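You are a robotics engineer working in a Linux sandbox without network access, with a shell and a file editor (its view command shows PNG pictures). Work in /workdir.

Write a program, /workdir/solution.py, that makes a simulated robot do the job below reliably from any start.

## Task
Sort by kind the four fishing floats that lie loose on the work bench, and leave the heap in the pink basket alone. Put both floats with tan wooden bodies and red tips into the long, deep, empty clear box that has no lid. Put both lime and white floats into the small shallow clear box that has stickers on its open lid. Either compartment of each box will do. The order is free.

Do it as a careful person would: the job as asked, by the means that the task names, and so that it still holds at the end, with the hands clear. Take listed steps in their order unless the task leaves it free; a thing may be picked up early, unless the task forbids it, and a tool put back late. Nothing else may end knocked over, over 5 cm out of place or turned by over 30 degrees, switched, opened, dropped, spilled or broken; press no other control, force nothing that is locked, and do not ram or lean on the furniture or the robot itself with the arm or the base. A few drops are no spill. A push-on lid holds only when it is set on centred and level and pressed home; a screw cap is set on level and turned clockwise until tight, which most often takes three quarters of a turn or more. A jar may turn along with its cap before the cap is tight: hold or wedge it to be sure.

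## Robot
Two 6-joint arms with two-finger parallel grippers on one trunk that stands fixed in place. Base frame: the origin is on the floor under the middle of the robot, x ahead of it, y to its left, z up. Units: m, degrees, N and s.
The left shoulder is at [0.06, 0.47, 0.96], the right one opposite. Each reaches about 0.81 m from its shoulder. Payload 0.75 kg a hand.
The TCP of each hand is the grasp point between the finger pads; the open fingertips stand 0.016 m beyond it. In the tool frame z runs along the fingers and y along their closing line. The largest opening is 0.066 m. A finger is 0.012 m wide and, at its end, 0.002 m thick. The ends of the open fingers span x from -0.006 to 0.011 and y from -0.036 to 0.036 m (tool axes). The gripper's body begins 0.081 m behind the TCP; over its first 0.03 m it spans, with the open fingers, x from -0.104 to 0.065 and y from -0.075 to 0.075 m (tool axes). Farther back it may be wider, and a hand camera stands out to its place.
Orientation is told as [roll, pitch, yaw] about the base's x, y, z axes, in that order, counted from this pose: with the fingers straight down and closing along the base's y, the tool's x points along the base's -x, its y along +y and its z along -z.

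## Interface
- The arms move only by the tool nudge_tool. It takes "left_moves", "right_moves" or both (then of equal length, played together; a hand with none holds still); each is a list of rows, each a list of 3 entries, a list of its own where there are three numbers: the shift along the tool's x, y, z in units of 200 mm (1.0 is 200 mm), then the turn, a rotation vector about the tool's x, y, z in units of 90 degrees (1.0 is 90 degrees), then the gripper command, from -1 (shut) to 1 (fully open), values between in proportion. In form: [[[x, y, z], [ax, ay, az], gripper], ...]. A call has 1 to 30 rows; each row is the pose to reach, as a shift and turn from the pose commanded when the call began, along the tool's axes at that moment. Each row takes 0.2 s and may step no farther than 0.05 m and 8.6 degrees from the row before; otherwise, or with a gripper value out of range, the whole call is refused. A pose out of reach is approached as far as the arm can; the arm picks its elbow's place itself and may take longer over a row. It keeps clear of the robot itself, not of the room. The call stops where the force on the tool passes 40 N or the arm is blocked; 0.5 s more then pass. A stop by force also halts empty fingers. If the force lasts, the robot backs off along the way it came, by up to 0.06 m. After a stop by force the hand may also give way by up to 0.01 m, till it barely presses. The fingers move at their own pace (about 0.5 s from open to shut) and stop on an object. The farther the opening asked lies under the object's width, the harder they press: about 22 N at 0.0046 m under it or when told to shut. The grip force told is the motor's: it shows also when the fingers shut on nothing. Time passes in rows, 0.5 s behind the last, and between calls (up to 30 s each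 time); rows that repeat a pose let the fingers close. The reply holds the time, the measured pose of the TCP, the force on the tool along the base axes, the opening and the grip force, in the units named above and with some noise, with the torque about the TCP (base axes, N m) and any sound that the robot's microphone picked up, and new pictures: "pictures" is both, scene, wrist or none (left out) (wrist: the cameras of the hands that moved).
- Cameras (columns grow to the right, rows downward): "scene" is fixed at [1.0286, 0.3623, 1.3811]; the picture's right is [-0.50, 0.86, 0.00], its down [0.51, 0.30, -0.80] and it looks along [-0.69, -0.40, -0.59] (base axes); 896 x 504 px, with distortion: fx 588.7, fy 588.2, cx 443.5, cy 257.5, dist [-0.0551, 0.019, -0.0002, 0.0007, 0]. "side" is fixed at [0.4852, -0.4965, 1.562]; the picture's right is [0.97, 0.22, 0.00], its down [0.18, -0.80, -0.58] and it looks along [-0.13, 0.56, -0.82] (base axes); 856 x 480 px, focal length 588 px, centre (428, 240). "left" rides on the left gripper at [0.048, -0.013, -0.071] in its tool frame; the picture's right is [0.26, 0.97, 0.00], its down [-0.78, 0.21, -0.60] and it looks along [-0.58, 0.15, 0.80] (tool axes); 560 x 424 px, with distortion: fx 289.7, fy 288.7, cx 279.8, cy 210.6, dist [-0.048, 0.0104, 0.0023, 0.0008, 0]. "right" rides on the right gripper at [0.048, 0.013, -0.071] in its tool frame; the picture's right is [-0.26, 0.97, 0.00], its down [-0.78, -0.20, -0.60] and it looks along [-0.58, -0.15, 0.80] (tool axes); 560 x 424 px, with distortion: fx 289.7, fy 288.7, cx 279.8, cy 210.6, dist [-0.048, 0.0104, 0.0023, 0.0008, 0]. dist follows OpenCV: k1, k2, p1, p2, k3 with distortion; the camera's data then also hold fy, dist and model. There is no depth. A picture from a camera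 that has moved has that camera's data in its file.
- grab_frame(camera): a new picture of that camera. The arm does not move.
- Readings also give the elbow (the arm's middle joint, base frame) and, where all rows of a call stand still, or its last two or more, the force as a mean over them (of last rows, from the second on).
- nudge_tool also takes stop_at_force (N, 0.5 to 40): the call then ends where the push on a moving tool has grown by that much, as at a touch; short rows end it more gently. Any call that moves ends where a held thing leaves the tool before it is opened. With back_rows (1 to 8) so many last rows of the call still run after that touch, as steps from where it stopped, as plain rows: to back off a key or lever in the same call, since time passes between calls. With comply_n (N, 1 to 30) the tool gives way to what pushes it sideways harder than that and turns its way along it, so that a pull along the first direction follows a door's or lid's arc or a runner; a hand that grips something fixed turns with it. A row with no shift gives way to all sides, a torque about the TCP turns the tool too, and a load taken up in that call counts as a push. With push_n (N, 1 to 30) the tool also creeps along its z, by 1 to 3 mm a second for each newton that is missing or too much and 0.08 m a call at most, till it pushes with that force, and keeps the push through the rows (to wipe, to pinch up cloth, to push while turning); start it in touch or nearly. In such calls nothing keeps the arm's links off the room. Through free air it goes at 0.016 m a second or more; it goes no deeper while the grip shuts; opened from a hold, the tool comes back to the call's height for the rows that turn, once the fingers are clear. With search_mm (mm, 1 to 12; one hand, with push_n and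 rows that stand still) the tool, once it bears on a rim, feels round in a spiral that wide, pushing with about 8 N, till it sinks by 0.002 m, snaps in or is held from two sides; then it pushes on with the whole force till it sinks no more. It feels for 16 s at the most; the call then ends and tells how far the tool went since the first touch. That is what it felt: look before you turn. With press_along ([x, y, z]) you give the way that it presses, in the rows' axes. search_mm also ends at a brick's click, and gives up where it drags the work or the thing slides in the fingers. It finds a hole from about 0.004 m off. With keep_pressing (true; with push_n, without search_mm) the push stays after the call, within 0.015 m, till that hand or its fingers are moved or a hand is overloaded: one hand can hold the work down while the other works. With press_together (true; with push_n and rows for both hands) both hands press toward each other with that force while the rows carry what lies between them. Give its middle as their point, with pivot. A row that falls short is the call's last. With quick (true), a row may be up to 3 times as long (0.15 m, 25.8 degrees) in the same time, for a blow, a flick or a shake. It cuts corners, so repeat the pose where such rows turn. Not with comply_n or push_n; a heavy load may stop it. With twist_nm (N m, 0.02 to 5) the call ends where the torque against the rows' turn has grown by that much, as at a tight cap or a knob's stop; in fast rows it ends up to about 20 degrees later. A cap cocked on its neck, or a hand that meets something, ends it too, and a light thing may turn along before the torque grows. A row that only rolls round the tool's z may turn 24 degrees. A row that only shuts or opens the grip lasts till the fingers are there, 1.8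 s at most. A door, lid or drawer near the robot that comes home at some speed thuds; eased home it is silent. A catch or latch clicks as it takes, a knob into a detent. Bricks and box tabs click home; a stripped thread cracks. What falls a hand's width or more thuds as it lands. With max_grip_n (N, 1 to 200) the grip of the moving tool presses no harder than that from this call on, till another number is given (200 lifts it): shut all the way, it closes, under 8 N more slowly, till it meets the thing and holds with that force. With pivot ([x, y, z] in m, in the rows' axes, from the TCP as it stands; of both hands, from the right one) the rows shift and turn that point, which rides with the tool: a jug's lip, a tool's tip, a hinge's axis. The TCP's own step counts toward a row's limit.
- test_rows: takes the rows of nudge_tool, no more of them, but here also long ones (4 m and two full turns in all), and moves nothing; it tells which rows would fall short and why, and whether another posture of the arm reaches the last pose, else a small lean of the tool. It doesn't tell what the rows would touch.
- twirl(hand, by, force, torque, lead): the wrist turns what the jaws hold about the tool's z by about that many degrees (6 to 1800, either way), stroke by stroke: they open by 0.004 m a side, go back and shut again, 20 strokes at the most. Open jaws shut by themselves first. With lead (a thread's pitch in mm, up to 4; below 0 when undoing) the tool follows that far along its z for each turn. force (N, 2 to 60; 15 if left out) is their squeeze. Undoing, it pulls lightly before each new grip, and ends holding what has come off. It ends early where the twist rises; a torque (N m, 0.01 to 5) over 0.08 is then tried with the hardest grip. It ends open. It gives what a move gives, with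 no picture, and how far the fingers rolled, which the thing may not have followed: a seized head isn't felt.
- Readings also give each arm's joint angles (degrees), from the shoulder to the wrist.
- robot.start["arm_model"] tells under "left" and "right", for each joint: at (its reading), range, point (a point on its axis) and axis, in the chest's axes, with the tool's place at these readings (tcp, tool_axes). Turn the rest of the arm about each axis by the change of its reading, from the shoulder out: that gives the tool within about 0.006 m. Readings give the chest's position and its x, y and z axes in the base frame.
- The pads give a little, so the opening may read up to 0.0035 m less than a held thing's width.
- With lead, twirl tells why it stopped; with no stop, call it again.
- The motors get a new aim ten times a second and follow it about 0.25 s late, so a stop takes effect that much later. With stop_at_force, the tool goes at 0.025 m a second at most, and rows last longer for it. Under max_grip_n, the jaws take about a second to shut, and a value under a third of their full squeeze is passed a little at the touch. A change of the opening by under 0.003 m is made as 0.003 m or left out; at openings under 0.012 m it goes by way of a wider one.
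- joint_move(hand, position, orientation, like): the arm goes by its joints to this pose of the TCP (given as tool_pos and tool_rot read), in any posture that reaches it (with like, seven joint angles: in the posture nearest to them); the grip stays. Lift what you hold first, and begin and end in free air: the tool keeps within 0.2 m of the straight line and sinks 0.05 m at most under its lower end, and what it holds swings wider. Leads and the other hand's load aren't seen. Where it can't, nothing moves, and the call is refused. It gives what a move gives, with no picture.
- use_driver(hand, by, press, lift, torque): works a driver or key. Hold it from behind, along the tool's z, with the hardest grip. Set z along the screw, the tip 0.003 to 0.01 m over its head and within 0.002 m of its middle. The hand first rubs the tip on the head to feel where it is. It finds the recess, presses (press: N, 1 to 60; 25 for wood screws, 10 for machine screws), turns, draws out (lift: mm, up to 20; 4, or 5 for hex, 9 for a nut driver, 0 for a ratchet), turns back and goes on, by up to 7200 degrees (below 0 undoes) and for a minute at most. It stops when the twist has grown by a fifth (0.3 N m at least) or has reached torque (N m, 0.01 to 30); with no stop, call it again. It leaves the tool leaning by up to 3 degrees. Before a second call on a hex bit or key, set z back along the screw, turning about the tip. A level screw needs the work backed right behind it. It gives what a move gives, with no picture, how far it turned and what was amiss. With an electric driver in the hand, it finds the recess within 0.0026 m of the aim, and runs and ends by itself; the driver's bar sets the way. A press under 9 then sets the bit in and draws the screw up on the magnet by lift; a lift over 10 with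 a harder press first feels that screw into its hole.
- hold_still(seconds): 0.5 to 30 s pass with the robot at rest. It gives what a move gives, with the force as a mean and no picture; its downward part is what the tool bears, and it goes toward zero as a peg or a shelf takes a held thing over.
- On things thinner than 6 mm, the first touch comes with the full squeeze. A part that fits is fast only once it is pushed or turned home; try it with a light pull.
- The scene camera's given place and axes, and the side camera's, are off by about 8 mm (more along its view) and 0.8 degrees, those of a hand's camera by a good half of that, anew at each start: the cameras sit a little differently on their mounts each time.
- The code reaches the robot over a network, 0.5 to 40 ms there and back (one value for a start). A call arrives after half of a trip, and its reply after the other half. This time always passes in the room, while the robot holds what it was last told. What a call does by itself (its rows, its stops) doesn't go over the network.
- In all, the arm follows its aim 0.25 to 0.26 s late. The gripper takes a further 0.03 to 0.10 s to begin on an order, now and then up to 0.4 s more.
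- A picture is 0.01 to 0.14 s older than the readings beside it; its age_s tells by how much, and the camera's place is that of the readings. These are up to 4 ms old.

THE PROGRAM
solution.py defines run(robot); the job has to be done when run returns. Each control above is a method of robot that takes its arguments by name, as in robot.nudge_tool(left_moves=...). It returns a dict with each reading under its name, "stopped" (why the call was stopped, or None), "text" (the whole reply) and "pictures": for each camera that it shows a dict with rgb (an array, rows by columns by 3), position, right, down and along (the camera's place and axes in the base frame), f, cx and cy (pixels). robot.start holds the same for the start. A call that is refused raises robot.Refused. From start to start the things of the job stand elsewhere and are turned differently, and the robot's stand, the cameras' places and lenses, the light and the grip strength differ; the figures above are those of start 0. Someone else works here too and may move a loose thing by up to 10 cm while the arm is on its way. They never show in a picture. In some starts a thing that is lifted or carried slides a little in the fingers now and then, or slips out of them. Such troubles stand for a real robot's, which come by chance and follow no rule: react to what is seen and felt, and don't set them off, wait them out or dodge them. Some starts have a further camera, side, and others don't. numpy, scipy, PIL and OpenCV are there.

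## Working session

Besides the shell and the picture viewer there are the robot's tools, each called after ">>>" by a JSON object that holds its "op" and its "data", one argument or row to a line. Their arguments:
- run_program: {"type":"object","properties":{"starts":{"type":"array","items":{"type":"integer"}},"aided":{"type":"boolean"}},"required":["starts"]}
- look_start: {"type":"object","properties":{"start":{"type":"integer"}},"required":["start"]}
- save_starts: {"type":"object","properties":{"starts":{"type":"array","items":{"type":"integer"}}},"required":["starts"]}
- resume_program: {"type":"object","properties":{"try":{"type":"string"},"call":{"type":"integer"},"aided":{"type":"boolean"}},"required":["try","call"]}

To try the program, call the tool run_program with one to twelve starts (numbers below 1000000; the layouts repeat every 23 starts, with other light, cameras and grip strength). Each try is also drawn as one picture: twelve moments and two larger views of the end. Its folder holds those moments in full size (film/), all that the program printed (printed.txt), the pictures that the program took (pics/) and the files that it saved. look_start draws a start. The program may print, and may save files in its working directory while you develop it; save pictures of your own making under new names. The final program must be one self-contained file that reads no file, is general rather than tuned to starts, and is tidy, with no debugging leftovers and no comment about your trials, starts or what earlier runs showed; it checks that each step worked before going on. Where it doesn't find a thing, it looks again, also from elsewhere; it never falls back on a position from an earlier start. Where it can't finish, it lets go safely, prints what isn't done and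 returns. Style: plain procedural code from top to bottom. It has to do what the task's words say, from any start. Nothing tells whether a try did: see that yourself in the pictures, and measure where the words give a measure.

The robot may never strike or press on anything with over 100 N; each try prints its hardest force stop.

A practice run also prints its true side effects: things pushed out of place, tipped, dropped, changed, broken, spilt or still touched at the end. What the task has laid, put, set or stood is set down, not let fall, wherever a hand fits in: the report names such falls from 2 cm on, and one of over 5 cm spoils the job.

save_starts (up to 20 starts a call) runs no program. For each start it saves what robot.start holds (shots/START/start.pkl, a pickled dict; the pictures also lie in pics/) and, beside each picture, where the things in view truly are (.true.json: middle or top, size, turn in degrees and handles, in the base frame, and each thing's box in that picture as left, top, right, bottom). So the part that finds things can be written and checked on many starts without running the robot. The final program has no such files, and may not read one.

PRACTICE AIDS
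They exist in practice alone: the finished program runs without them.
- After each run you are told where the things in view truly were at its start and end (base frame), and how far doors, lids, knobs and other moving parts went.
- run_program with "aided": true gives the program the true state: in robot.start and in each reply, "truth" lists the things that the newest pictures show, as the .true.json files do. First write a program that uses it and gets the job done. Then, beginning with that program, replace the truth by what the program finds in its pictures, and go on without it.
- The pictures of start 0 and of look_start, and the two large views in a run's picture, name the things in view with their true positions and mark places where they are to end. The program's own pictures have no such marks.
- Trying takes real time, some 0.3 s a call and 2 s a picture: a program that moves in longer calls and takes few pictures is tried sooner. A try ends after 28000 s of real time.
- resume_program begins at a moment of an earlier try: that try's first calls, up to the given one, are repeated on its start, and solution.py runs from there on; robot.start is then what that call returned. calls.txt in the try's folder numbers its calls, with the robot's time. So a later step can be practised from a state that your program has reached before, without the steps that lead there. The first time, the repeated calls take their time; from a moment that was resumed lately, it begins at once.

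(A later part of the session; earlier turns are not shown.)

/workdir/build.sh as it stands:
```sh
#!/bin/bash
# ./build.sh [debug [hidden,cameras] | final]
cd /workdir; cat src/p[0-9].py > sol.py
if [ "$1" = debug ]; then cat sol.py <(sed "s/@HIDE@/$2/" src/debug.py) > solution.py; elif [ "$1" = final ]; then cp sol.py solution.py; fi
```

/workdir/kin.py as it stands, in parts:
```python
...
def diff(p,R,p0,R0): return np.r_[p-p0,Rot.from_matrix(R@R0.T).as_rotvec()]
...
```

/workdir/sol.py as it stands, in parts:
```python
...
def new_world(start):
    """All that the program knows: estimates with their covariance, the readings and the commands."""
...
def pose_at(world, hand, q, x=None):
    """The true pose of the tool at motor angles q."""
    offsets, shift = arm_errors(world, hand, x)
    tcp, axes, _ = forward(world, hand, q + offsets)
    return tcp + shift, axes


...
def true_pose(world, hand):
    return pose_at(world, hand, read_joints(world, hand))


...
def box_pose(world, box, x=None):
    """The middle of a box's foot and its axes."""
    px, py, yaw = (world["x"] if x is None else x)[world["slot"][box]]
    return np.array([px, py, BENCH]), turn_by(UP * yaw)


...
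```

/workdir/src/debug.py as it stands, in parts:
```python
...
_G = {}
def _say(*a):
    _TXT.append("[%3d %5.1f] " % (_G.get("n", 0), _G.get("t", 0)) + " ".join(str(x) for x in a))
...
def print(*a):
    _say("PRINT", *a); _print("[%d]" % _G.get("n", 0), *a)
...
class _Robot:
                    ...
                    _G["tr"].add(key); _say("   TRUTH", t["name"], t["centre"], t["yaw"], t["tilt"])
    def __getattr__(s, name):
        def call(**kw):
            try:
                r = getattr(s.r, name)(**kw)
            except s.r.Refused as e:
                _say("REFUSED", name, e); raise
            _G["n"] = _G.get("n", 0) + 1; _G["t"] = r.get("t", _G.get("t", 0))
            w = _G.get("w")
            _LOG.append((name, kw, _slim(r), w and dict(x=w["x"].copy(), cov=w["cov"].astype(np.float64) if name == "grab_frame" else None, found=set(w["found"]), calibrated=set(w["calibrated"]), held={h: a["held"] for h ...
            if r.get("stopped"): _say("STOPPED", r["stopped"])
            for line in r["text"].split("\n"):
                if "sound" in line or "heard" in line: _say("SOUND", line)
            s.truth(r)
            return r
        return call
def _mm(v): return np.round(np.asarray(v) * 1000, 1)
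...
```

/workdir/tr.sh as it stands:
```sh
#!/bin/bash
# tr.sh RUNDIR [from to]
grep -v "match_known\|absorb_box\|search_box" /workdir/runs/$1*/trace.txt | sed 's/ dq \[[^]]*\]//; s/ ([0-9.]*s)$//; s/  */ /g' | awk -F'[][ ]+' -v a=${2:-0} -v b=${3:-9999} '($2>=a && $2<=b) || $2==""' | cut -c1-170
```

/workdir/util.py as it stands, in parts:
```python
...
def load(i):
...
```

>>> {"op": "run_program", "data": {
  "starts": [20,43,24,26,27,28,29,31],
  "aided": true
}}

```text
start 20: the program ran to its end; ended at 332 s after 171 calls; force stops 0; side effects: none; picture: runs/012_start20/film.png
truly, at the start (base frame, m): wooden float middle [0.541, 0.213, 0.766], turned -134.0 degrees; deep sorting box middle [0.622, 0.085, 0.791], turned -135.0 degrees; wooden float middle [0.504, 0.215, 0.766], turned -140.0 degrees; large lime float middle [0.435, 0.064, 0.767], turned 41.0 degrees; labelled sorting box middle [0.5, -0.138, 0.775], turned 10.0 degrees; large lime float middle [0.397, -0.029, 0.767], turned -140.0 degrees; labelled sorting box lid middle [0.483, -0.048, 0.785], turned to 179.5 degrees (shut 0.0, open 182.0); white jar lid middle [0.654, -0.046, 0.767], turned -135.0 degrees
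truly, at the end (base frame, m): wooden float middle [0.617, 0.055, 0.769], turned 138.0 degrees; deep sorting box middle [0.622, 0.085, 0.791], turned -135.0 degrees; wooden float middle [0.585, 0.043, 0.769], turned -44.0 degrees; large lime float middle [0.529, -0.129, 0.77], turned 42.0 degrees; labelled sorting box middle [0.5, -0.138, 0.775], turned 10.0 degrees; large lime float middle [0.468, -0.155, 0.77], turned -11.0 degrees; dish cloth middle [0.474, -0.575, 0.801], its own corners [[0.465, -0.41, 0.801], [0.312, -0.578, 0.802], [0.481, -0.733, 0.801], [0.633, -0.565, 0.801]], 100% lying open; labelled sorting box lid middle [0.484, -0.048, 0.785], turned to 179.9 degrees (shut 0.0, open 182.0); test glass middle [0.707, -0.311, 0.822], turned -135.0 degrees
truly, parts that move: labelled sorting box lid turns from 0 (shut) to 182 (open) degrees: 179.5 at the start, 179.5 to 179.9 on the way, 179.9 at the end; scale tare button slides from 0 (shut) to 2 (open) mm: -0 at the start, -0 to -0 on the way, -0 at the end; swivel box lid turns from 0 (shut) to 182 (open) degrees: -0 at the start, -0 to -0 on the way, -0 at the end
[57] a wooden float is set down in the deep box
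[95] a wooden float is set down in the deep box
[129] a lime float is set down in the shallow box
[162] a lime float is set down in the shallow box
[171] done: both wooden floats lie in the deep box and both lime floats in the shallow box

start 43: the program ran to its end; ended at 336 s after 175 calls; force stops 0; side effects: none; picture: runs/012_start43/film.png
truly, at the start (base frame, m): wooden float middle [0.541, 0.213, 0.766], turned -134.0 degrees; deep sorting box middle [0.622, 0.085, 0.791], turned -135.0 degrees; wooden float middle [0.504, 0.215, 0.766], turned -140.0 degrees; large lime float middle [0.435, 0.064, 0.767], turned 41.0 degrees; labelled sorting box middle [0.5, -0.138, 0.775], turned 11.0 degrees; large lime float middle [0.397, -0.029, 0.767], turned -140.0 degrees; labelled sorting box lid middle [0.483, -0.048, 0.785], turned to 179.5 degrees (shut 0.0, open 182.0); white jar lid middle [0.654, -0.046, 0.767], turned -135.0 degrees
truly, at the end (base frame, m): wooden float middle [0.611, 0.051, 0.769], turned -53.0 degrees; deep sorting box middle [0.622, 0.085, 0.791], turned -135.0 degrees; wooden float middle [0.594, 0.033, 0.769], turned 131.0 degrees; large lime float middle [0.535, -0.133, 0.77], turned 160.0 degrees; labelled sorting box middle [0.5, -0.138, 0.775], turned 11.0 degrees; large lime float middle [0.473, -0.132, 0.77], turned -26.0 degrees; dish cloth middle [0.474, -0.575, 0.801], its own corners [[0.465, -0.41, 0.801], [0.312, -0.577, 0.802], [0.481, -0.733, 0.801], [0.634, -0.565, 0.801]], 100% lying open; labelled sorting box lid middle [0.483, -0.048, 0.785], turned to 179.5 degrees (shut 0.0, open 182.0)
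truly, parts that move: labelled sorting box lid turns from 0 (shut) to 182 (open) degrees: 179.5 at the start, 179.5 to 179.5 on the way, 179.5 at the end; scale tare button slides from 0 (shut) to 2 (open) mm: -0 at the start, -0 to -0 on the way, -0 at the end; swivel box lid turns from 0 (shut) to 182 (open) degrees: -0 at the start, -0 to -0 on the way, -0 at the end
[59] a wooden float is set down in the deep box
[98] a wooden float is set down in the deep box
[132] a lime float is set down in the shallow box
[166] a lime float is set down in the shallow box
[175] done: both wooden floats lie in the deep box and both lime floats in the shallow box

start 24: the program ran to its end; ended at 318 s after 163 calls; force stops 0; side effects: none; picture: runs/012_start24/film.png
truly, at the start (base frame, m): wooden float middle [0.567, 0.166, 0.766], turned 179.0 degrees; deep sorting box middle [0.622, 0.085, 0.791], turned -135.0 degrees; wooden float middle [0.442, 0.14, 0.766], turned -99.0 degrees; large lime float middle [0.424, -0.037, 0.767], turned -109.0 degrees; labelled sorting box middle [0.529, -0.104, 0.775], turned -150.0 degrees; large lime float middle [0.294, -0.019, 0.767], turned -88.0 degrees; labelled sorting box lid middle [0.574, -0.184, 0.785], turned to 179.5 degrees (shut 0.0, open 182.0); white jar lid middle [0.654, -0.046, 0.767], turned -135.0 degrees
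truly, at the end (base frame, m): wooden float middle [0.606, 0.044, 0.769], turned 141.0 degrees; deep sorting box middle [0.622, 0.083, 0.791], turned -135.0 degrees; wooden float middle [0.59, 0.031, 0.769], turned -42.0 degrees; large lime float middle [0.548, -0.074, 0.77], turned -124.0 degrees; labelled sorting box middle [0.525, -0.106, 0.775], turned -149.0 degrees; large lime float middle [0.502, -0.132, 0.77], turned -59.0 degrees; dish cloth middle [0.474, -0.575, 0.801], its own corners [[0.465, -0.41, 0.801], [0.312, -0.578, 0.802], [0.481, -0.733, 0.801], [0.633, -0.565, 0.801]], 100% lying open; labelled sorting box lid middle [0.571, -0.185, 0.785], turned to 179.5 degrees (shut 0.0, open 182.0); test glass middle [0.707, -0.311, 0.822], turned -135.0 degrees
truly, parts that move: labelled sorting box lid turns from 0 (shut) to 182 (open) degrees: 179.5 at the start, 179.5 to 179.5 on the way, 179.5 at the end; scale tare button slides from 0 (shut) to 2 (open) mm: -0 at the start, -0 to -0 on the way, -0 at the end; swivel box lid turns from 0 (shut) to 182 (open) degrees: -0 at the start, -0 to -0 on the way, -0 at the end
[54] a wooden float is set down in the deep box
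[86] a lime float is set down in the shallow box
[118] a lime float is set down in the shallow box
[154] a wooden float is set down in the deep box
[163] done: both wooden floats lie in the deep box and both lime floats in the shallow box

start 26: the program ran to its end; ended at 317 s after 165 calls; force stops 0; side effects: none; picture: runs/012_start26/film.png
truly, at the start (base frame, m): wooden float middle [0.61, 0.206, 0.766], turned -113.0 degrees; deep sorting box middle [0.622, 0.085, 0.791], turned -135.0 degrees; wooden float middle [0.495, 0.205, 0.766], turned 57.0 degrees; large lime float middle [0.444, -0.06, 0.767], turned 10.0 degrees; labelled sorting box middle [0.516, -0.164, 0.775], turned -134.0 degrees; large lime float middle [0.283, -0.048, 0.767], turned 142.0 degrees; labelled sorting box lid middle [0.583, -0.227, 0.785], turned to 179.5 degrees (shut 0.0, open 182.0)
truly, at the end (base frame, m): wooden float middle [0.599, 0.041, 0.769], turned -39.0 degrees; deep sorting box middle [0.623, 0.085, 0.791], turned -135.0 degrees; wooden float middle [0.593, 0.03, 0.769], turned -43.0 degrees; large lime float middle [0.535, -0.138, 0.77], turned -167.0 degrees; labelled sorting box middle [0.516, -0.164, 0.775], turned -133.0 degrees; large lime float middle [0.497, -0.184, 0.77], turned -165.0 degrees; dish cloth middle [0.474, -0.575, 0.801], its own corners [[0.465, -0.41, 0.801], [0.312, -0.578, 0.802], [0.481, -0.733, 0.801], [0.633, -0.565, 0.801]], 100% lying open; labelled sorting box lid middle [0.583, -0.227, 0.785], turned to 179.5 degrees (shut 0.0, open 182.0); test glass middle [0.707, -0.311, 0.822], turned -135.0 degrees
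truly, parts that move: labelled sorting box lid turns from 0 (shut) to 182 (open) degrees: 179.5 at the start, 179.5 to 179.5 on the way, 179.5 at the end; scale tare button slides from 0 (shut) to 2 (open) mm: -0 at the start, -0 to -0 on the way, -0 at the end; swivel box lid turns from 0 (shut) to 182 (open) degrees: -0 at the start, -0 to -0 on the way, -0 at the end
[51] a lime float is set down in the shallow box
[87] a wooden float is set down in the deep box
[120] a lime float is set down in the shallow box
[156] a wooden float is set down in the deep box
[165] done: both wooden floats lie in the deep box and both lime floats in the shallow box

start 27: the program ran to its end; ended at 299 s after 164 calls; force stops 0; side effects: none; picture: runs/012_start27/film.png
truly, at the start (base frame, m): wooden float middle [0.581, 0.173, 0.766], turned 18.0 degrees; deep sorting box middle [0.617, 0.084, 0.791], turned 46.0 degrees; wooden float middle [0.488, 0.109, 0.766], turned 47.0 degrees; large lime float middle [0.459, 0.006, 0.767], turned 67.0 degrees; labelled sorting box middle [0.468, -0.101, 0.775], turned -128.0 degrees; large lime float middle [0.361, 0.007, 0.767], turned 115.0 degrees; labelled sorting box lid middle [0.54, -0.158, 0.785], turned to 179.5 degrees (shut 0.0, open 182.0)
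truly, at the end (base frame, m): wooden float middle [0.602, 0.048, 0.769], turned -40.0 degrees; deep sorting box middle [0.617, 0.084, 0.791], turned 46.0 degrees; wooden float middle [0.586, 0.029, 0.769], turned 131.0 degrees; large lime float middle [0.494, -0.08, 0.77], turned -39.0 degrees; labelled sorting box middle [0.468, -0.102, 0.775], turned -128.0 degrees; large lime float middle [0.444, -0.126, 0.77], turned 13.0 degrees; dish cloth middle [0.474, -0.575, 0.801], its own corners [[0.465, -0.41, 0.801], [0.312, -0.577, 0.802], [0.481, -0.733, 0.801], [0.634, -0.565, 0.801]], 100% lying open; labelled sorting box lid middle [0.54, -0.158, 0.785], turned to 179.5 degrees (shut 0.0, open 182.0); test glass middle [0.707, -0.311, 0.822], turned -135.0 degrees
truly, parts that move: labelled sorting box lid turns from 0 (shut) to 182 (open) degrees: 179.5 at the start, 179.5 to 179.5 on the way, 179.5 at the end; scale tare button slides from 0 (shut) to 2 (open) mm: -0 at the start, -0 to -0 on the way, -0 at the end; swivel box lid turns from 0 (shut) to 182 (open) degrees: -0 at the start, -0 to -0 on the way, -0 at the end
[56] a wooden float is set down in the deep box
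[88] a lime float is set down in the shallow box
[123] a wooden float is set down in the deep box
[155] a lime float is set down in the shallow box
[164] done: both wooden floats lie in the deep box and both lime floats in the shallow box

start 28: the program ran to its end; ended at 303 s after 166 calls; force stops 0; side effects: none; picture: runs/012_start28/film.png
truly, at the start (base frame, m): wooden float middle [0.534, 0.111, 0.766], turned -140.0 degrees; deep sorting box middle [0.622, 0.085, 0.791], turned -135.0 degrees; wooden float middle [0.411, 0.103, 0.766], turned 91.0 degrees; large lime float middle [0.423, -0.038, 0.767], turned -152.0 degrees; labelled sorting box middle [0.549, -0.164, 0.775], turned -145.0 degrees; large lime float middle [0.338, -0.05, 0.767], turned 59.0 degrees; labelled sorting box lid middle [0.601, -0.24, 0.785], turned to 179.5 degrees (shut 0.0, open 182.0); white jar lid middle [0.654, -0.046, 0.767], turned -135.0 degrees; test glass middle [0.707, -0.311, 0.822], turned -135.0 degrees; scale tare button middle [0.731, -0.116, 0.779], slid to -0.0 (shut 0.0, open 0.002)
truly, at the end (base frame, m): wooden float middle [0.612, 0.054, 0.769], turned 127.0 degrees; deep sorting box middle [0.622, 0.085, 0.791], turned -135.0 degrees; wooden float middle [0.596, 0.036, 0.769], turned 135.0 degrees; large lime float middle [0.568, -0.133, 0.77], turned -121.0 degrees; labelled sorting box middle [0.551, -0.165, 0.775], turned -145.0 degrees; large lime float middle [0.518, -0.182, 0.77], turned -52.0 degrees; dish cloth middle [0.474, -0.575, 0.801], its own corners [[0.465, -0.41, 0.801], [0.312, -0.578, 0.802], [0.481, -0.733, 0.801], [0.633, -0.565, 0.801]], 100% lying open; labelled sorting box lid middle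 [0.603, -0.241, 0.785], turned to 179.5 degrees (shut 0.0, open 182.0); test glass middle [0.707, -0.311, 0.822], turned -135.0 degrees
truly, parts that move: labelled sorting box lid turns from 0 (shut) to 182 (open) degrees: 179.5 at the start, 179.5 to 179.5 on the way, 179.5 at the end; scale tare button slides from 0 (shut) to 2 (open) mm: -0 at the start, -0 to -0 on the way, -0 at the end; swivel box lid turns from 0 (shut) to 182 (open) degrees: -0 at the start, -0 to -0 on the way, -0 at the end; top right small parts cabinet drawer slides from 0 (shut) to 117 (open) mm: 0 at the start, 0 to 0 on the way, 0 at the end
[51] a lime float is set down in the shallow box
[87] a wooden float is set down in the deep box
[120] a lime float is set down in the shallow box
[157] a wooden float is set down in the deep box
[166] done: both wooden floats lie in the deep box and both lime floats in the shallow box

start 29: the program ran to its end; ended at 315 s after 168 calls; force stops 0; side effects: none; picture: runs/012_start29/film.png
truly, at the start (base frame, m): wooden float middle [0.582, 0.302, 0.766], turned -139.0 degrees; deep sorting box middle [0.607, 0.105, 0.791], turned 57.0 degrees; wooden float middle [0.517, 0.161, 0.766], turned -164.0 degrees; large lime float middle [0.465, 0.039, 0.767], turned 161.0 degrees; labelled sorting box middle [0.516, -0.1, 0.775], turned -95.0 degrees; large lime float middle [0.331, -0.054, 0.767], turned -135.0 degrees; labelled sorting box lid middle [0.608, -0.107, 0.785], turned to 179.5 degrees (shut 0.0, open 182.0); white jar lid middle [0.654, -0.046, 0.767], turned -135.0 degrees
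truly, at the end (base frame, m): wooden float middle [0.589, 0.049, 0.769], turned -23.0 degrees; deep sorting box middle [0.607, 0.105, 0.791], turned 57.0 degrees; wooden float middle [0.638, 0.134, 0.769], turned 147.0 degrees; large lime float middle [0.524, -0.13, 0.77], turned -123.0 degrees; labelled sorting box middle [0.517, -0.099, 0.775], turned -95.0 degrees; large lime float middle [0.527, -0.064, 0.77], turned -127.0 degrees; dish cloth middle [0.474, -0.575, 0.801], its own corners [[0.465, -0.41, 0.801], [0.312, -0.578, 0.802], [0.481, -0.733, 0.801], [0.633, -0.565, 0.801]], 100% lying open; test glass middle [0.707, -0.311, 0.822], turned -135.0 degrees
truly, parts that move: labelled sorting box lid turns from 0 (shut) to 182 (open) degrees: 179.5 at the start, 179.5 to 179.5 on the way, 179.5 at the end; scale tare button slides from 0 (shut) to 2 (open) mm: -0 at the start, -0 to -0 on the way, -0 at the end; swivel box lid turns from 0 (shut) to 182 (open) degrees: -0 at the start, -0 to -0 on the way, -0 at the end
[50] a lime float is set down in the shallow box
[89] a wooden float is set down in the deep box
[125] a wooden float is set down in the deep box
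[159] a lime float is set down in the shallow box
[168] done: both wooden floats lie in the deep box and both lime floats in the shallow box

start 31: the program ran to its end; ended at 308 s after 164 calls; force stops 0; side effects: none; picture: runs/012_start31/film.png
truly, at the start (base frame, m): wooden float middle [0.656, 0.255, 0.766], turned -52.0 degrees; deep sorting box middle [0.658, 0.12, 0.791], turned -135.0 degrees; wooden float middle [0.527, 0.239, 0.766], turned -121.0 degrees; large lime float middle [0.436, 0.087, 0.767], turned -71.0 degrees; labelled sorting box middle [0.469, -0.132, 0.775], turned 138.0 degrees; large lime float middle [0.364, -0.065, 0.767], turned -107.0 degrees; labelled sorting box lid middle [0.408, -0.201, 0.785], turned to 179.5 degrees (shut 0.0, open 182.0)
truly, at the end (base frame, m): wooden float middle [0.646, 0.086, 0.769], turned -33.0 degrees; deep sorting box middle [0.658, 0.119, 0.791], turned -136.0 degrees; wooden float middle [0.623, 0.071, 0.769], turned 136.0 degrees; large lime float middle [0.487, -0.15, 0.77], turned 176.0 degrees; labelled sorting box middle [0.471, -0.131, 0.775], turned 138.0 degrees; large lime float middle [0.444, -0.114, 0.77], turned -131.0 degrees; labelled sorting box lid middle [0.41, -0.2, 0.785], turned to 179.5 degrees (shut 0.0, open 182.0); dish cloth middle [0.509, -0.54, 0.801], its own corners [[0.5, -0.374, 0.801], [0.348, -0.542, 0.802], [0.516, -0.698, 0.801], [0.669, -0.53, 0.801]], 100% lying open
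truly, parts that move: labelled sorting box lid turns from 0 (shut) to 182 (open) degrees: 179.5 at the start, 179.5 to 179.5 on the way, 179.5 at the end; scale tare button slides from 0 (shut) to 2 (open) mm: -0 at the start, -0 to -0 on the way, -0 at the end; swivel box lid turns from 0 (shut) to 182 (open) degrees: -0 at the start, -0 to -0 on the way, -0 at the end
[49] a lime float is set down in the shallow box
[86] a wooden float is set down in the deep box
[122] a wooden float is set down in the deep box
[155] a lime float is set down in the shallow box
[164] done: both wooden floats lie in the deep box and both lime floats in the shallow box
```

```bash
cd /workdir && export OMP_NUM_THREADS=1 && python ev.py 012; grep -h "plan_sidestep\|SOUND" runs/012*/trace.txt | head -20; for r in 20 43; do grep set_fingers runs/012_start$r/trace.txt | head -8; done
```

```text
012_start20 falls 53:13 91:10 125:5 | 
012_start24 falls 50:11 114:4 150:6 | 82 labe 4mm; 150 deep 2mm
012_start26 falls 47:3 83:14 152:12 | 
012_start27 falls 52:8 119:9 | 
012_start28 falls 47:7 83:11 153:11 | 116 labe 2mm
012_start29 falls 85:11 121:3 155:5 | 
012_start31 falls 45:5 82:10 118:12 151:5 | 
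012_start43 falls 55:9 94:12 128:5 161:3 | 
[110 214.9] plan_sidestep [-13.   0.   0.] (0.0s)
[113 212.9] plan_sidestep [-13.   0.   0.] (0.0s)
[ 35  82.8] set_fingers left 0.000 -> 0.0115 12.8N z 777.0 (0.0s)
[ 53 107.0] set_fingers left 0.021 -> 0.0214 0.0N z 791.2 (0.0s)
[ 55 111.2] set_fingers left 0.066 -> 0.0659 0.1N z 871.7 (0.0s)
[ 72 145.6] set_fingers left 0.000 -> 0.0112 12.6N z 775.7 (0.0s)
[ 91 171.7] set_fingers left 0.021 -> 0.0214 0.1N z 788.6 (0.0s)
[ 93 175.8] set_fingers left 0.066 -> 0.0659 0.1N z 874.4 (0.0s)
[110 214.9] set_fingers right 0.000 -> 0.0115 13.4N z 778.7 (0.0s)
[125 240.3] set_fingers right 0.021 -> 0.0208 0.0N z 788.8 (0.0s)
[ 34  80.4] set_fingers left 0.000 -> 0.0179 11.0N z 777.1 (0.0s)
[ 35  82.0] set_fingers left 0.029 -> 0.0291 0.0N z 777.4 (0.0s)
[ 37  85.0] set_fingers left 0.000 -> 0.0118 13.2N z 777.5 (0.0s)
[ 55 107.4] set_fingers left 0.021 -> 0.0205 0.0N z 790.0 (0.0s)
[ 57 111.3] set_fingers left 0.066 -> 0.0659 0.1N z 871.4 (0.0s)
[ 75 145.1] set_fingers left 0.000 -> 0.0112 12.2N z 777.1 (0.0s)
[ 94 170.1] set_fingers left 0.021 -> 0.0214 0.0N z 791.5 (0.0s)
[ 96 174.4] set_fingers left 0.066 -> 0.0659 0.1N z 872.7 (0.0s)
```

View /workdir/runs/012_start43/film.png

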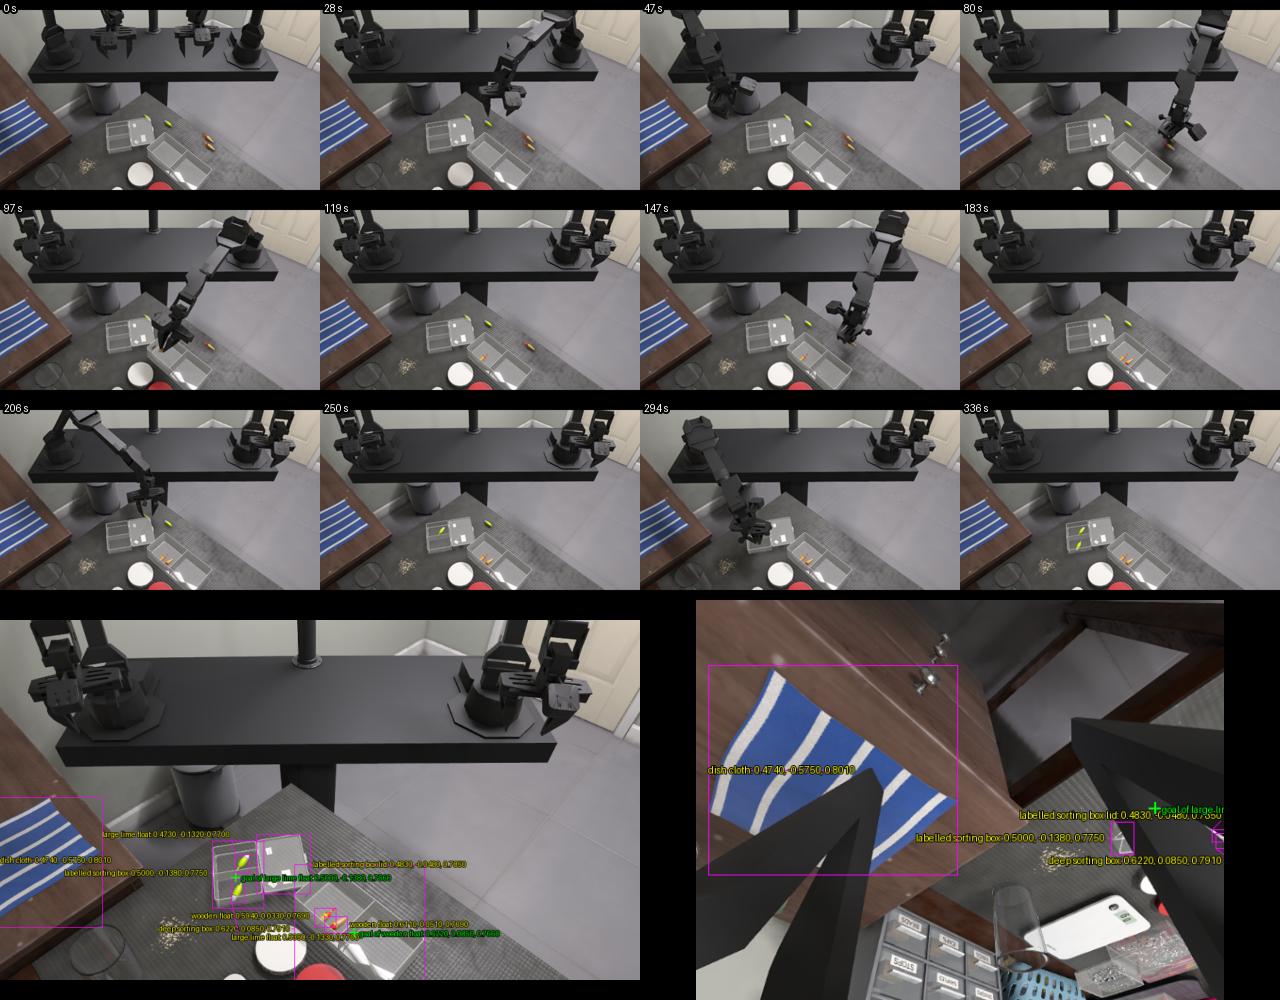

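```bash
cd /workdir && ./tr.sh 012_start24 66 86; grep "calibrate \|^\[.*\] \(left\|right\) \[" runs/012_start24/trace.txt | cut -c1-150; echo; ./tr.sh 012_start28 104 118
```

```text
[ 66 140.5] lower short 12.1
[ 67 142.7] TRUTH large lime float [0.295, -0.019, 0.767] -87.0 4
[ 67 142.7] set_fingers right 0.000 -> 0.0119 12.8N z 780.4
[ 68 144.2] TRUTH large lime float [0.294, -0.02, 0.792] -87.0 4
[ 68 144.2] drive right n4 at [299. -10. 806.] err [-0.3 -0.7 -0.6] F [2.3, 5.3, -8.7] w 0.0119
[ 69 144.2] see_held_float (array([ 4. , -0. , 9.7]), array([ 1., -0., 0.])) -> (array([6.4, 0. , 8.9]), array([ 1. , -0.01, -0.02]), np.float64(0.89))
[ 69 144.2] plan_release r 2.1 shallow [82. -1. -0. 32. 4. 5.] fall 6
[ 69 144.2] carry_height 0.825
[ 70 149.8] TRUTH large lime float [0.494, -0.123, 0.812] -60.0 5
[ 71 151.0] TRUTH large lime float [0.505, -0.129, 0.813] -59.0 5
[ 71 151.0] drive right n26 at [ 502. -124. 826.] err [-0.4 -1.3 0.6] F [-22.9, -16.9, -0.2] w 0.0119
[ 72 151.0] see_held_float (array([6.4, 0. , 8.9]), array([ 1. , -0.01, -0.02])) -> (array([6.5, 0. , 9.6]), array([ 1. , -0. , -0.03]), np.float64(0.91))
[ 72 151.0] plan_release r 2.0 shallow [82. -1. 0. 32. 4. 5.] fall 5
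[ 72 151.0] carry_height 0.825
[ 73 153.8] TRUTH large lime float [0.508, -0.128, 0.808] -59.0 5
[ 73 153.8] drive right n4 at [ 505. -123. 820.] err [ 2.1 -0. 2.8] F [5.1, 4.2, 5.3] w 0.0119
[ 74 154.8] TRUTH large lime float [0.508, -0.128, 0.798] -59.0 4
[ 74 154.8] drive right n1 at [ 505. -122. 809.] err [1.7 0.2 1.2] F [4.5, 4.3, 5.1] w 0.0119
[ 75 155.7] TRUTH large lime float [0.508, -0.128, 0.791] -59.0 4
[ 75 155.7] drive right n1 at [ 505. -122. 802.] err [1.7 0.3 1.3] F [5.0, 4.0, 4.8] w 0.0119
[ 76 156.6] TRUTH large lime float [0.508, -0.128, 0.786] -59.0 4
[ 76 156.6] drive right n1 at [ 505. -123. 797.] err [ 1.6 -0.1 1.1] F [4.8, 4.2, 5.3] w 0.0119
[ 77 157.6] TRUTH large lime float [0.507, -0.128, 0.782] -59.0 4
[ 77 157.6] drive right n1 at [ 504. -123. 793.] err [ 1.1 -0.3 0.5] F [5.5, 3.2, 5.9] w 0.0119
[ 78 158.5] TRUTH large lime float [0.507, -0.129, 0.779] -59.0 4
[ 78 158.5] drive right n1 at [ 504. -123. 791.] err [ 0.6 -0.4 0.7] F [5.6, 5.1, 5.4] w 0.0119
[ 79 159.5] TRUTH large lime float [0.507, -0.129, 0.776] -59.0 4
[ 79 159.5] drive right n1 at [ 504. -124. 787.] err [ 0.2 -0.7 -0.2] F [5.1, 4.5, 6.2] w 0.0119
[ 80 160.4] TRUTH large lime float [0.505, -0.13, 0.77] -59.0 5
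[ 80 160.4] drive right n1 at [ 502. -124. 781.] err [-1.1 -1.6 -4.1] F [-17.2, -11.7, 6.0] w 0.0120
[ 81 161.4] drive right n1 at [ 502. -124. 781.] err [-1.1 -1.6 -3.5] F [-15.9, -10.8, 2.1] w 0.0119
[ 81 161.4] lower short -3.5
[ 82 162.5] TRUTH labelled sorting box [0.525, -0.106, 0.775] -149.0 0
[ 82 162.5] TRUTH large lime float [0.502, -0.132, 0.77] -59.0 4
[ 82 162.5] set_fingers right 0.021 -> 0.0209 0.0N z 780.8
[ 83 165.1] drive right n9 at [ 502. -126. 869.] err [-0. -1.6 -0.7] F [-3.1, -1.9, -9.1] w 0.0209
[ 84 166.6] set_fingers right 0.066 -> 0.0659 0.0N z 869.5
[ 85 171.2] drive right n19 at [ 460. -164. 958.] err [-0.5 -0.5 -1.7] F [13.9, 11.3, -1.4] w 0.0659
[ 86 171.2] see_floats right lime [ 503.9 -132.6 769.4] 302 L0.95 S1.0 | lime [428.8 -36.4 766.4] 250 L0.97 S0.9 | wooden [595.2 30.3 769.4] 319 L0.84 S0.2
[ 86 171.2] PRINT a lime float is set down in the shallow box
[ 13  30.1] calibrate left [-0.2 -0.1 -0.2 -0.1  0.4  1.6  3.5 -8.   0.6  2.2 -0.3  2.2 -0.2 -0.3 -0.4] (2.0s)
[ 21  50.5] calibrate right [ 0.3  0.2 -0.  -4.4  0.3 -1.8 -0.6  5.9  2.  -2.2 -1.9 -0.5 -0.6  0.2  0. ] (1.1s)
[163 317.9] left [-0.1  0.2 -0.5 -0.3  0.3  2.   0.6 -5.3 -0.4  2.6 -0.2  2.3 -0.2 -0.7 -0.4]
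[163 317.9] right [ 0.5  0.7 -0.1 -4.5 -0.1 -1.7 -2.6  6.1  5.8 -2.  -1.9 -0.4 -0.6  0.   0. ]

[104 195.9] see_held_float (array([ 4. , 0. , 10.2]), array([ 1. , 0. , -0.07])) -> (array([ 4.5, 0. , 11.7]), array([ 0.99, -0.06, -0.1 ]), np.float64(0.85))
[104 195.9] plan_release r 2.4 shallow [ 27. 17. 17. -35. -18. 3.] fall 7
[104 195.9] carry_height 0.830
[105 201.1] TRUTH large lime float [0.567, -0.135, 0.817] -118.0 15
[105 201.1] drive right n21 at [ 573. -138. 831.] err [ 0.1 -0.2 1.1] F [-19.7, -7.7, 2.5] w 0.0117
[106 201.1] see_held_float (array([ 4.5, 0. , 11.7]), array([ 0.99, -0.06, -0.1 ])) -> (array([5.7, 0. , 9.7]), array([ 0.99, -0.05, -0.15]), np.float64(0.91))
[106 201.1] plan_release r 2.5 shallow [ 26. 17. 17. -35. -16. 3.] fall 5
[106 201.1] carry_height 0.825
[107 203.0] TRUTH large lime float [0.568, -0.134, 0.809] -119.0 15
[107 203.0] drive right n4 at [ 574. -138. 822.] err [-0.1 -0.7 0.4] F [5.4, 3.4, 6.2] w 0.0117
[108 203.9] TRUTH large lime float [0.569, -0.135, 0.8] -119.0 15
[108 203.9] drive right n1 at [ 575. -138. 814.] err [ 0.8 -1. 0.7] F [5.9, 3.5, 6.3] w 0.0117
[109 204.9] TRUTH large lime float [0.568, -0.135, 0.79] -119.0 15
[109 204.9] drive right n1 at [ 575. -138. 804.] err [ 0.4 -1. -1.1] F [-4.5, -1.8, 5.1] w 0.0117
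[110 205.8] TRUTH large lime float [0.569, -0.135, 0.785] -119.0 15
[110 205.8] drive right n1 at [ 575. -138. 799.] err [ 0.6 -0.6 -0.5] F [-0.3, 0.5, 5.1] w 0.0117
[111 206.7] TRUTH large lime float [0.569, -0.134, 0.782] -119.0 15
[111 206.7] drive right n1 at [ 575. -138. 796.] err [ 1. -0.5 0.5] F [7.1, 3.8, 4.7] w 0.0117
[112 207.7] TRUTH large lime float [0.568, -0.135, 0.779] -119.0 15
[112 207.7] drive right n1 at [ 574. -138. 793.] err [ 0.1 -0.7 0.3] F [6.6, 4.1, 4.8] w 0.0117
[113 208.6] TRUTH large lime float [0.568, -0.135, 0.776] -119.0 15
[113 208.6] drive right n1 at [ 575. -138. 789.] err [ 0.1 -0.9 -0.6] F [1.4, 0.3, 6.3] w 0.0117
[114 209.5] TRUTH large lime float [0.568, -0.135, 0.773] -119.0 15
[114 209.5] drive right n1 at [ 574. -138. 786.] err [-0.2 -0.9 -0.9] F [1.1, 0.8, 4.8] w 0.0117
[115 210.4] TRUTH large lime float [0.567, -0.135, 0.771] -119.0 15
[115 210.4] drive right n1 at [ 574. -138. 784.] err [-0.8 -1.4 -1.7] F [-6.1, -2.5, 5.3] w 0.0117
[115 210.4] lower short -1.7
[116 211.7] TRUTH large lime float [0.568, -0.132, 0.77] -121.0 4
[116 211.7] TRUTH labelled sorting box [0.551, -0.165, 0.775] -145.0 0
[116 211.7] TRUTH large lime float [0.518, -0.181, 0.77] -52.0 45
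[116 211.7] set_fingers right 0.021 -> 0.0207 0.0N z 784.0
[117 214.3] TRUTH large lime float [0.568, -0.133, 0.77] -121.0 4
[117 214.3] TRUTH large lime float [0.518, -0.182, 0.77] -52.0 45
[117 214.3] drive right n9 at [ 573. -139. 869.] err [-0.4 -1.1 -1.2] F [-3.1, -0.9, -8.8] w 0.0207
[118 216.0] set_fingers right 0.066 -> 0.0660 0.0N z 870.7
```

```bash
cd /workdir && export OMP_NUM_THREADS=1 && cat > t31.py <<'E'
# slides of the held float in the tool frame (truth), per carry
import sys,glob,pickle,numpy as np,sol as S
for d in sorted(sum([glob.glob('/workdir/runs/'+a+'*') for a in sys.argv[1:]],[])):
    L=pickle.load(open(d+'/log.pkl','rb')); w=S.new_world(L[0][2]); out=[]; track=[]
    xs=L[-1][3]['x']
    if len(xs)!=len(w['x']): continue
    w['x']=xs
    for n,(name,kw,r,s) in enumerate(L):
        if 'left_tool_pos' in r: w['reading']=r
        hs=[h for h in S.HANDS if s and s['held'][h] and 0.003<w['reading'][h+'_width']<0.016]
        T=[t for t in r.get('truth') or [] if 'float' in t['name']]
        if hs and T:
            tcp,ax=S.true_pose(w,hs[0]); t=min(T,key=lambda t:np.linalg.norm(t['centre']-tcp))
            if np.linalg.norm(t['centre']-tcp)<0.04: track.append((n,(t['centre']-tcp)@ax*1e3,w['reading'][hs[0]+'_width']*1e3))
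        elif not hs and track:
            P=np.array([p for _,p,_ in track]); W=np.array([q for *_,q in track]); j=np.linalg.norm(np.diff(P,axis=0),axis=1) if len(P)>1 else np.zeros(1)
            out.append('%d:%.0f/%.1f'%(track[j.argmax()][0],j.max(),np.ptp(W))); track=[]
    print(d.split('/')[-1],' '.join(out))
E
python t31.py 009 010 011 012; grep -c '"side"' runs/012*/calls.txt; for d in runs/01[012]*; do echo -n "$(basename $d):$(grep -c 'see_floats side' $d/trace.txt) "; done
```

```text
runs/012_start20/calls.txt:0
runs/012_start24/calls.txt:0
runs/012_start26/calls.txt:0
runs/012_start27/calls.txt:0
runs/012_start28/calls.txt:0
runs/012_start29/calls.txt:0
runs/012_start31/calls.txt:0
runs/012_start43/calls.txt:0
010_start13:5 010_start15:5 010_start17:18 010_start19:6 010_start21:5 010_start22:6 011_start12:6 011_start14:5 011_start16:5 011_start18:5 011_start20:6 011_start30:9 011_start32:5 011_start33:6 012_start20:5 012_start24:5 012_start26:5 012_start27:5 012_start28:5 012_start29:5 012_start31:5 012_start43:5 Traceback (most recent call last):
  File "/workdir/t31.py", line 10, in <module>
    hs=[h for h in S.HANDS if s and s['held'][h] and 0.003<w['reading'][h+'_width']<0.016]
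                                    ~~~~~~~~~^^^
KeyError: 'right'
```

```bash
cd /workdir && export OMP_NUM_THREADS=1 && sed -i "s/s\['held'\]\[h\]/s['held'].get(h)/" t31.py && python t31.py 009 010 011 012; for i in $(seq 0 39); do ls shots/$i/pics | grep -q "side.png" || echo -n "$i "; done; echo; ls shots/5/pics
```

```text
009_start10 43:10/0.0 79:15/0.0 118:14/0.2 150:14/0.0 186:11/0.0 226:13/0.1 260:12/0.0 293:14/0.1 329:11/0.0
009_start11 41:1/0.2 74:2/0.0 109:2/0.0 154:3/0.0
009_start4 35:3/0.0 69:4/0.0 104:2/0.3 135:3/0.0
009_start5 35:2/0.0 70:1/0.4 106:2/0.0 137:1/0.0
009_start6 34:2/0.0 66:8/0.0 100:5/0.0 135:9/0.0
009_start7 35:7/0.0 66:5/0.0 101:3/0.0 132:8/0.0 178:3/0.0
009_start8 35:2/0.0 70:4/0.0 104:8/0.0 140:2/0.1
009_start9 33:3/0.0 69:3/0.0 104:3/0.2 139:1/0.0 184:3/0.2 216:4/0.4
010_start13 36:2/0.0 70:2/0.0 108:2/0.1 144:4/0.0
010_start15 36:7/0.2 73:5/0.0 107:5/0.2 144:2/0.0
010_start17 35:6/0.0 69:3/0.0 103:5/0.0 140:3/0.0
010_start19 37:7/0.0 74:6/0.0 110:3/0.2 143:6/0.2 176:3/0.0
010_start21 35:3/0.0 67:2/0.0 106:2/0.0 143:2/0.0
010_start22 35:3/0.0 68:3/0.0 104:2/0.0 141:6/0.0 173:5/0.6
011_start12 35:3/0.0 67:5/0.0 112:5/0.0 151:4/0.0
011_start14 36:7/0.0 73:6/0.0 106:3/0.0 141:5/0.0
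011_start16 44:1/0.0 66:5/0.0 102:6/0.0 135:3/0.0
011_start18 36:7/0.2 74:2/0.0 106:3/0.0 142:5/0.0
011_start20 53:3/0.0 90:6/0.0 132:1/0.0 161:2/0.0
011_start30 47:1/0.0 72:2/0.2 115:3/0.0 148:1/0.0 223:3/0.0
011_start32 34:7/0.0 66:8/0.0 103:2/0.0 139:3/0.0
011_start33 35:6/0.0 68:3/0.0 105:4/0.3 140:4/0.0 180:1/0.0
012_start20 50:1/0.3 74:3/0.0 112:6/0.9 153:1/0.0
012_start24 35:7/0.0 69:5/0.1 101:1/0.0 135:4/0.1
012_start26 35:4/0.4 67:6/0.0 104:8/0.2 137:3/0.0
012_start27 36:4/0.0 72:6/0.0 104:4/0.0 139:6/0.0
012_start28 35:11/0.0 67:9/0.0 104:6/0.0 137:11/0.0
012_start29 35:3/0.0 69:4/0.0 106:5/0.0 142:8/0.0
012_start31 34:2/0.0 66:4/0.2 103:2/0.2 138:4/0.2
012_start43 39:2/0.0 77:3/0.0 115:6/0.0 148:4/0.0

000_left.json
000_left.png
000_left.true.json
000_right.json
000_right.png
000_right.true.json
000_scene.json
000_scene.png
000_scene.true.json
000_side.json
000_side.png
000_side.true.json
```

```bash
cd /workdir && python - <<'E'
s=open('src/debug.py').read()
s=s.replace('''        def call(**kw):
            try:
                r = getattr(s.r, name)(**kw)
''','''        def call(**kw):
            try:
                r = s.fumble(kw) if name == "nudge_tool" and "drop" in _HIDE else None
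                r = r or getattr(s.r, name)(**kw)
''')
s=s.replace('''    def __getattr__(s, name):''','''    def fumble(s, kw):
        w = _G["w"]; hand = "left" if "left_moves" in kw else "right"; rows = kw[hand + "_moves"]; arm = w["arm"][hand]
        rng = _G.setdefault("rng", np.random.default_rng(int(abs(s.start["pictures"]["left"]["f"]) * 1e3)))
        if not arm["held"] or len(rows) < 14 or rows[0][2] > -1 or _G.get("drops", 0) >= 2: return None
        tcp, axes = pose_at(w, hand, arm["aim"]); o, t = box_pose(w, "shallow")
        P = np.array([(tcp + axes @ (np.array(r[0]) * 0.2) - o) @ t for r in rows])
        over = np.flatnonzero((abs(P[:, 0]) < 0.045) & (P[:, 1] > 0.065) & (P[:, 1] < 0.12))
        if len(over) and not _G.get("lid"): k = over[len(over) // 2] + 1; _G["lid"] = True
        elif rng.random() < 0.3: k = int(rng.integers(3, len(rows)))
        else: return None
        _G["drops"] = _G.get("drops", 0) + 1
        s.r.nudge_tool(**{hand + "_moves": rows[:k]})
        s.r.nudge_tool(**{hand + "_moves": [[[0, 0, 0], [0, 0, 0], -0.4]] * 2})
        r = s.r.nudge_tool(**{hand + "_moves": [[[0, 0, 0], [0, 0, 0], -1]] * 2})
        _say("FUMBLE", hand, k, len(rows), _mm(P[k - 1]))
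        return dict(r, stopped="the held thing has left the tool")
    def __getattr__(s, name):''')
open('src/debug.py','w').write(s)
E
./build.sh debug side,drop
```

```text
(no output)
```

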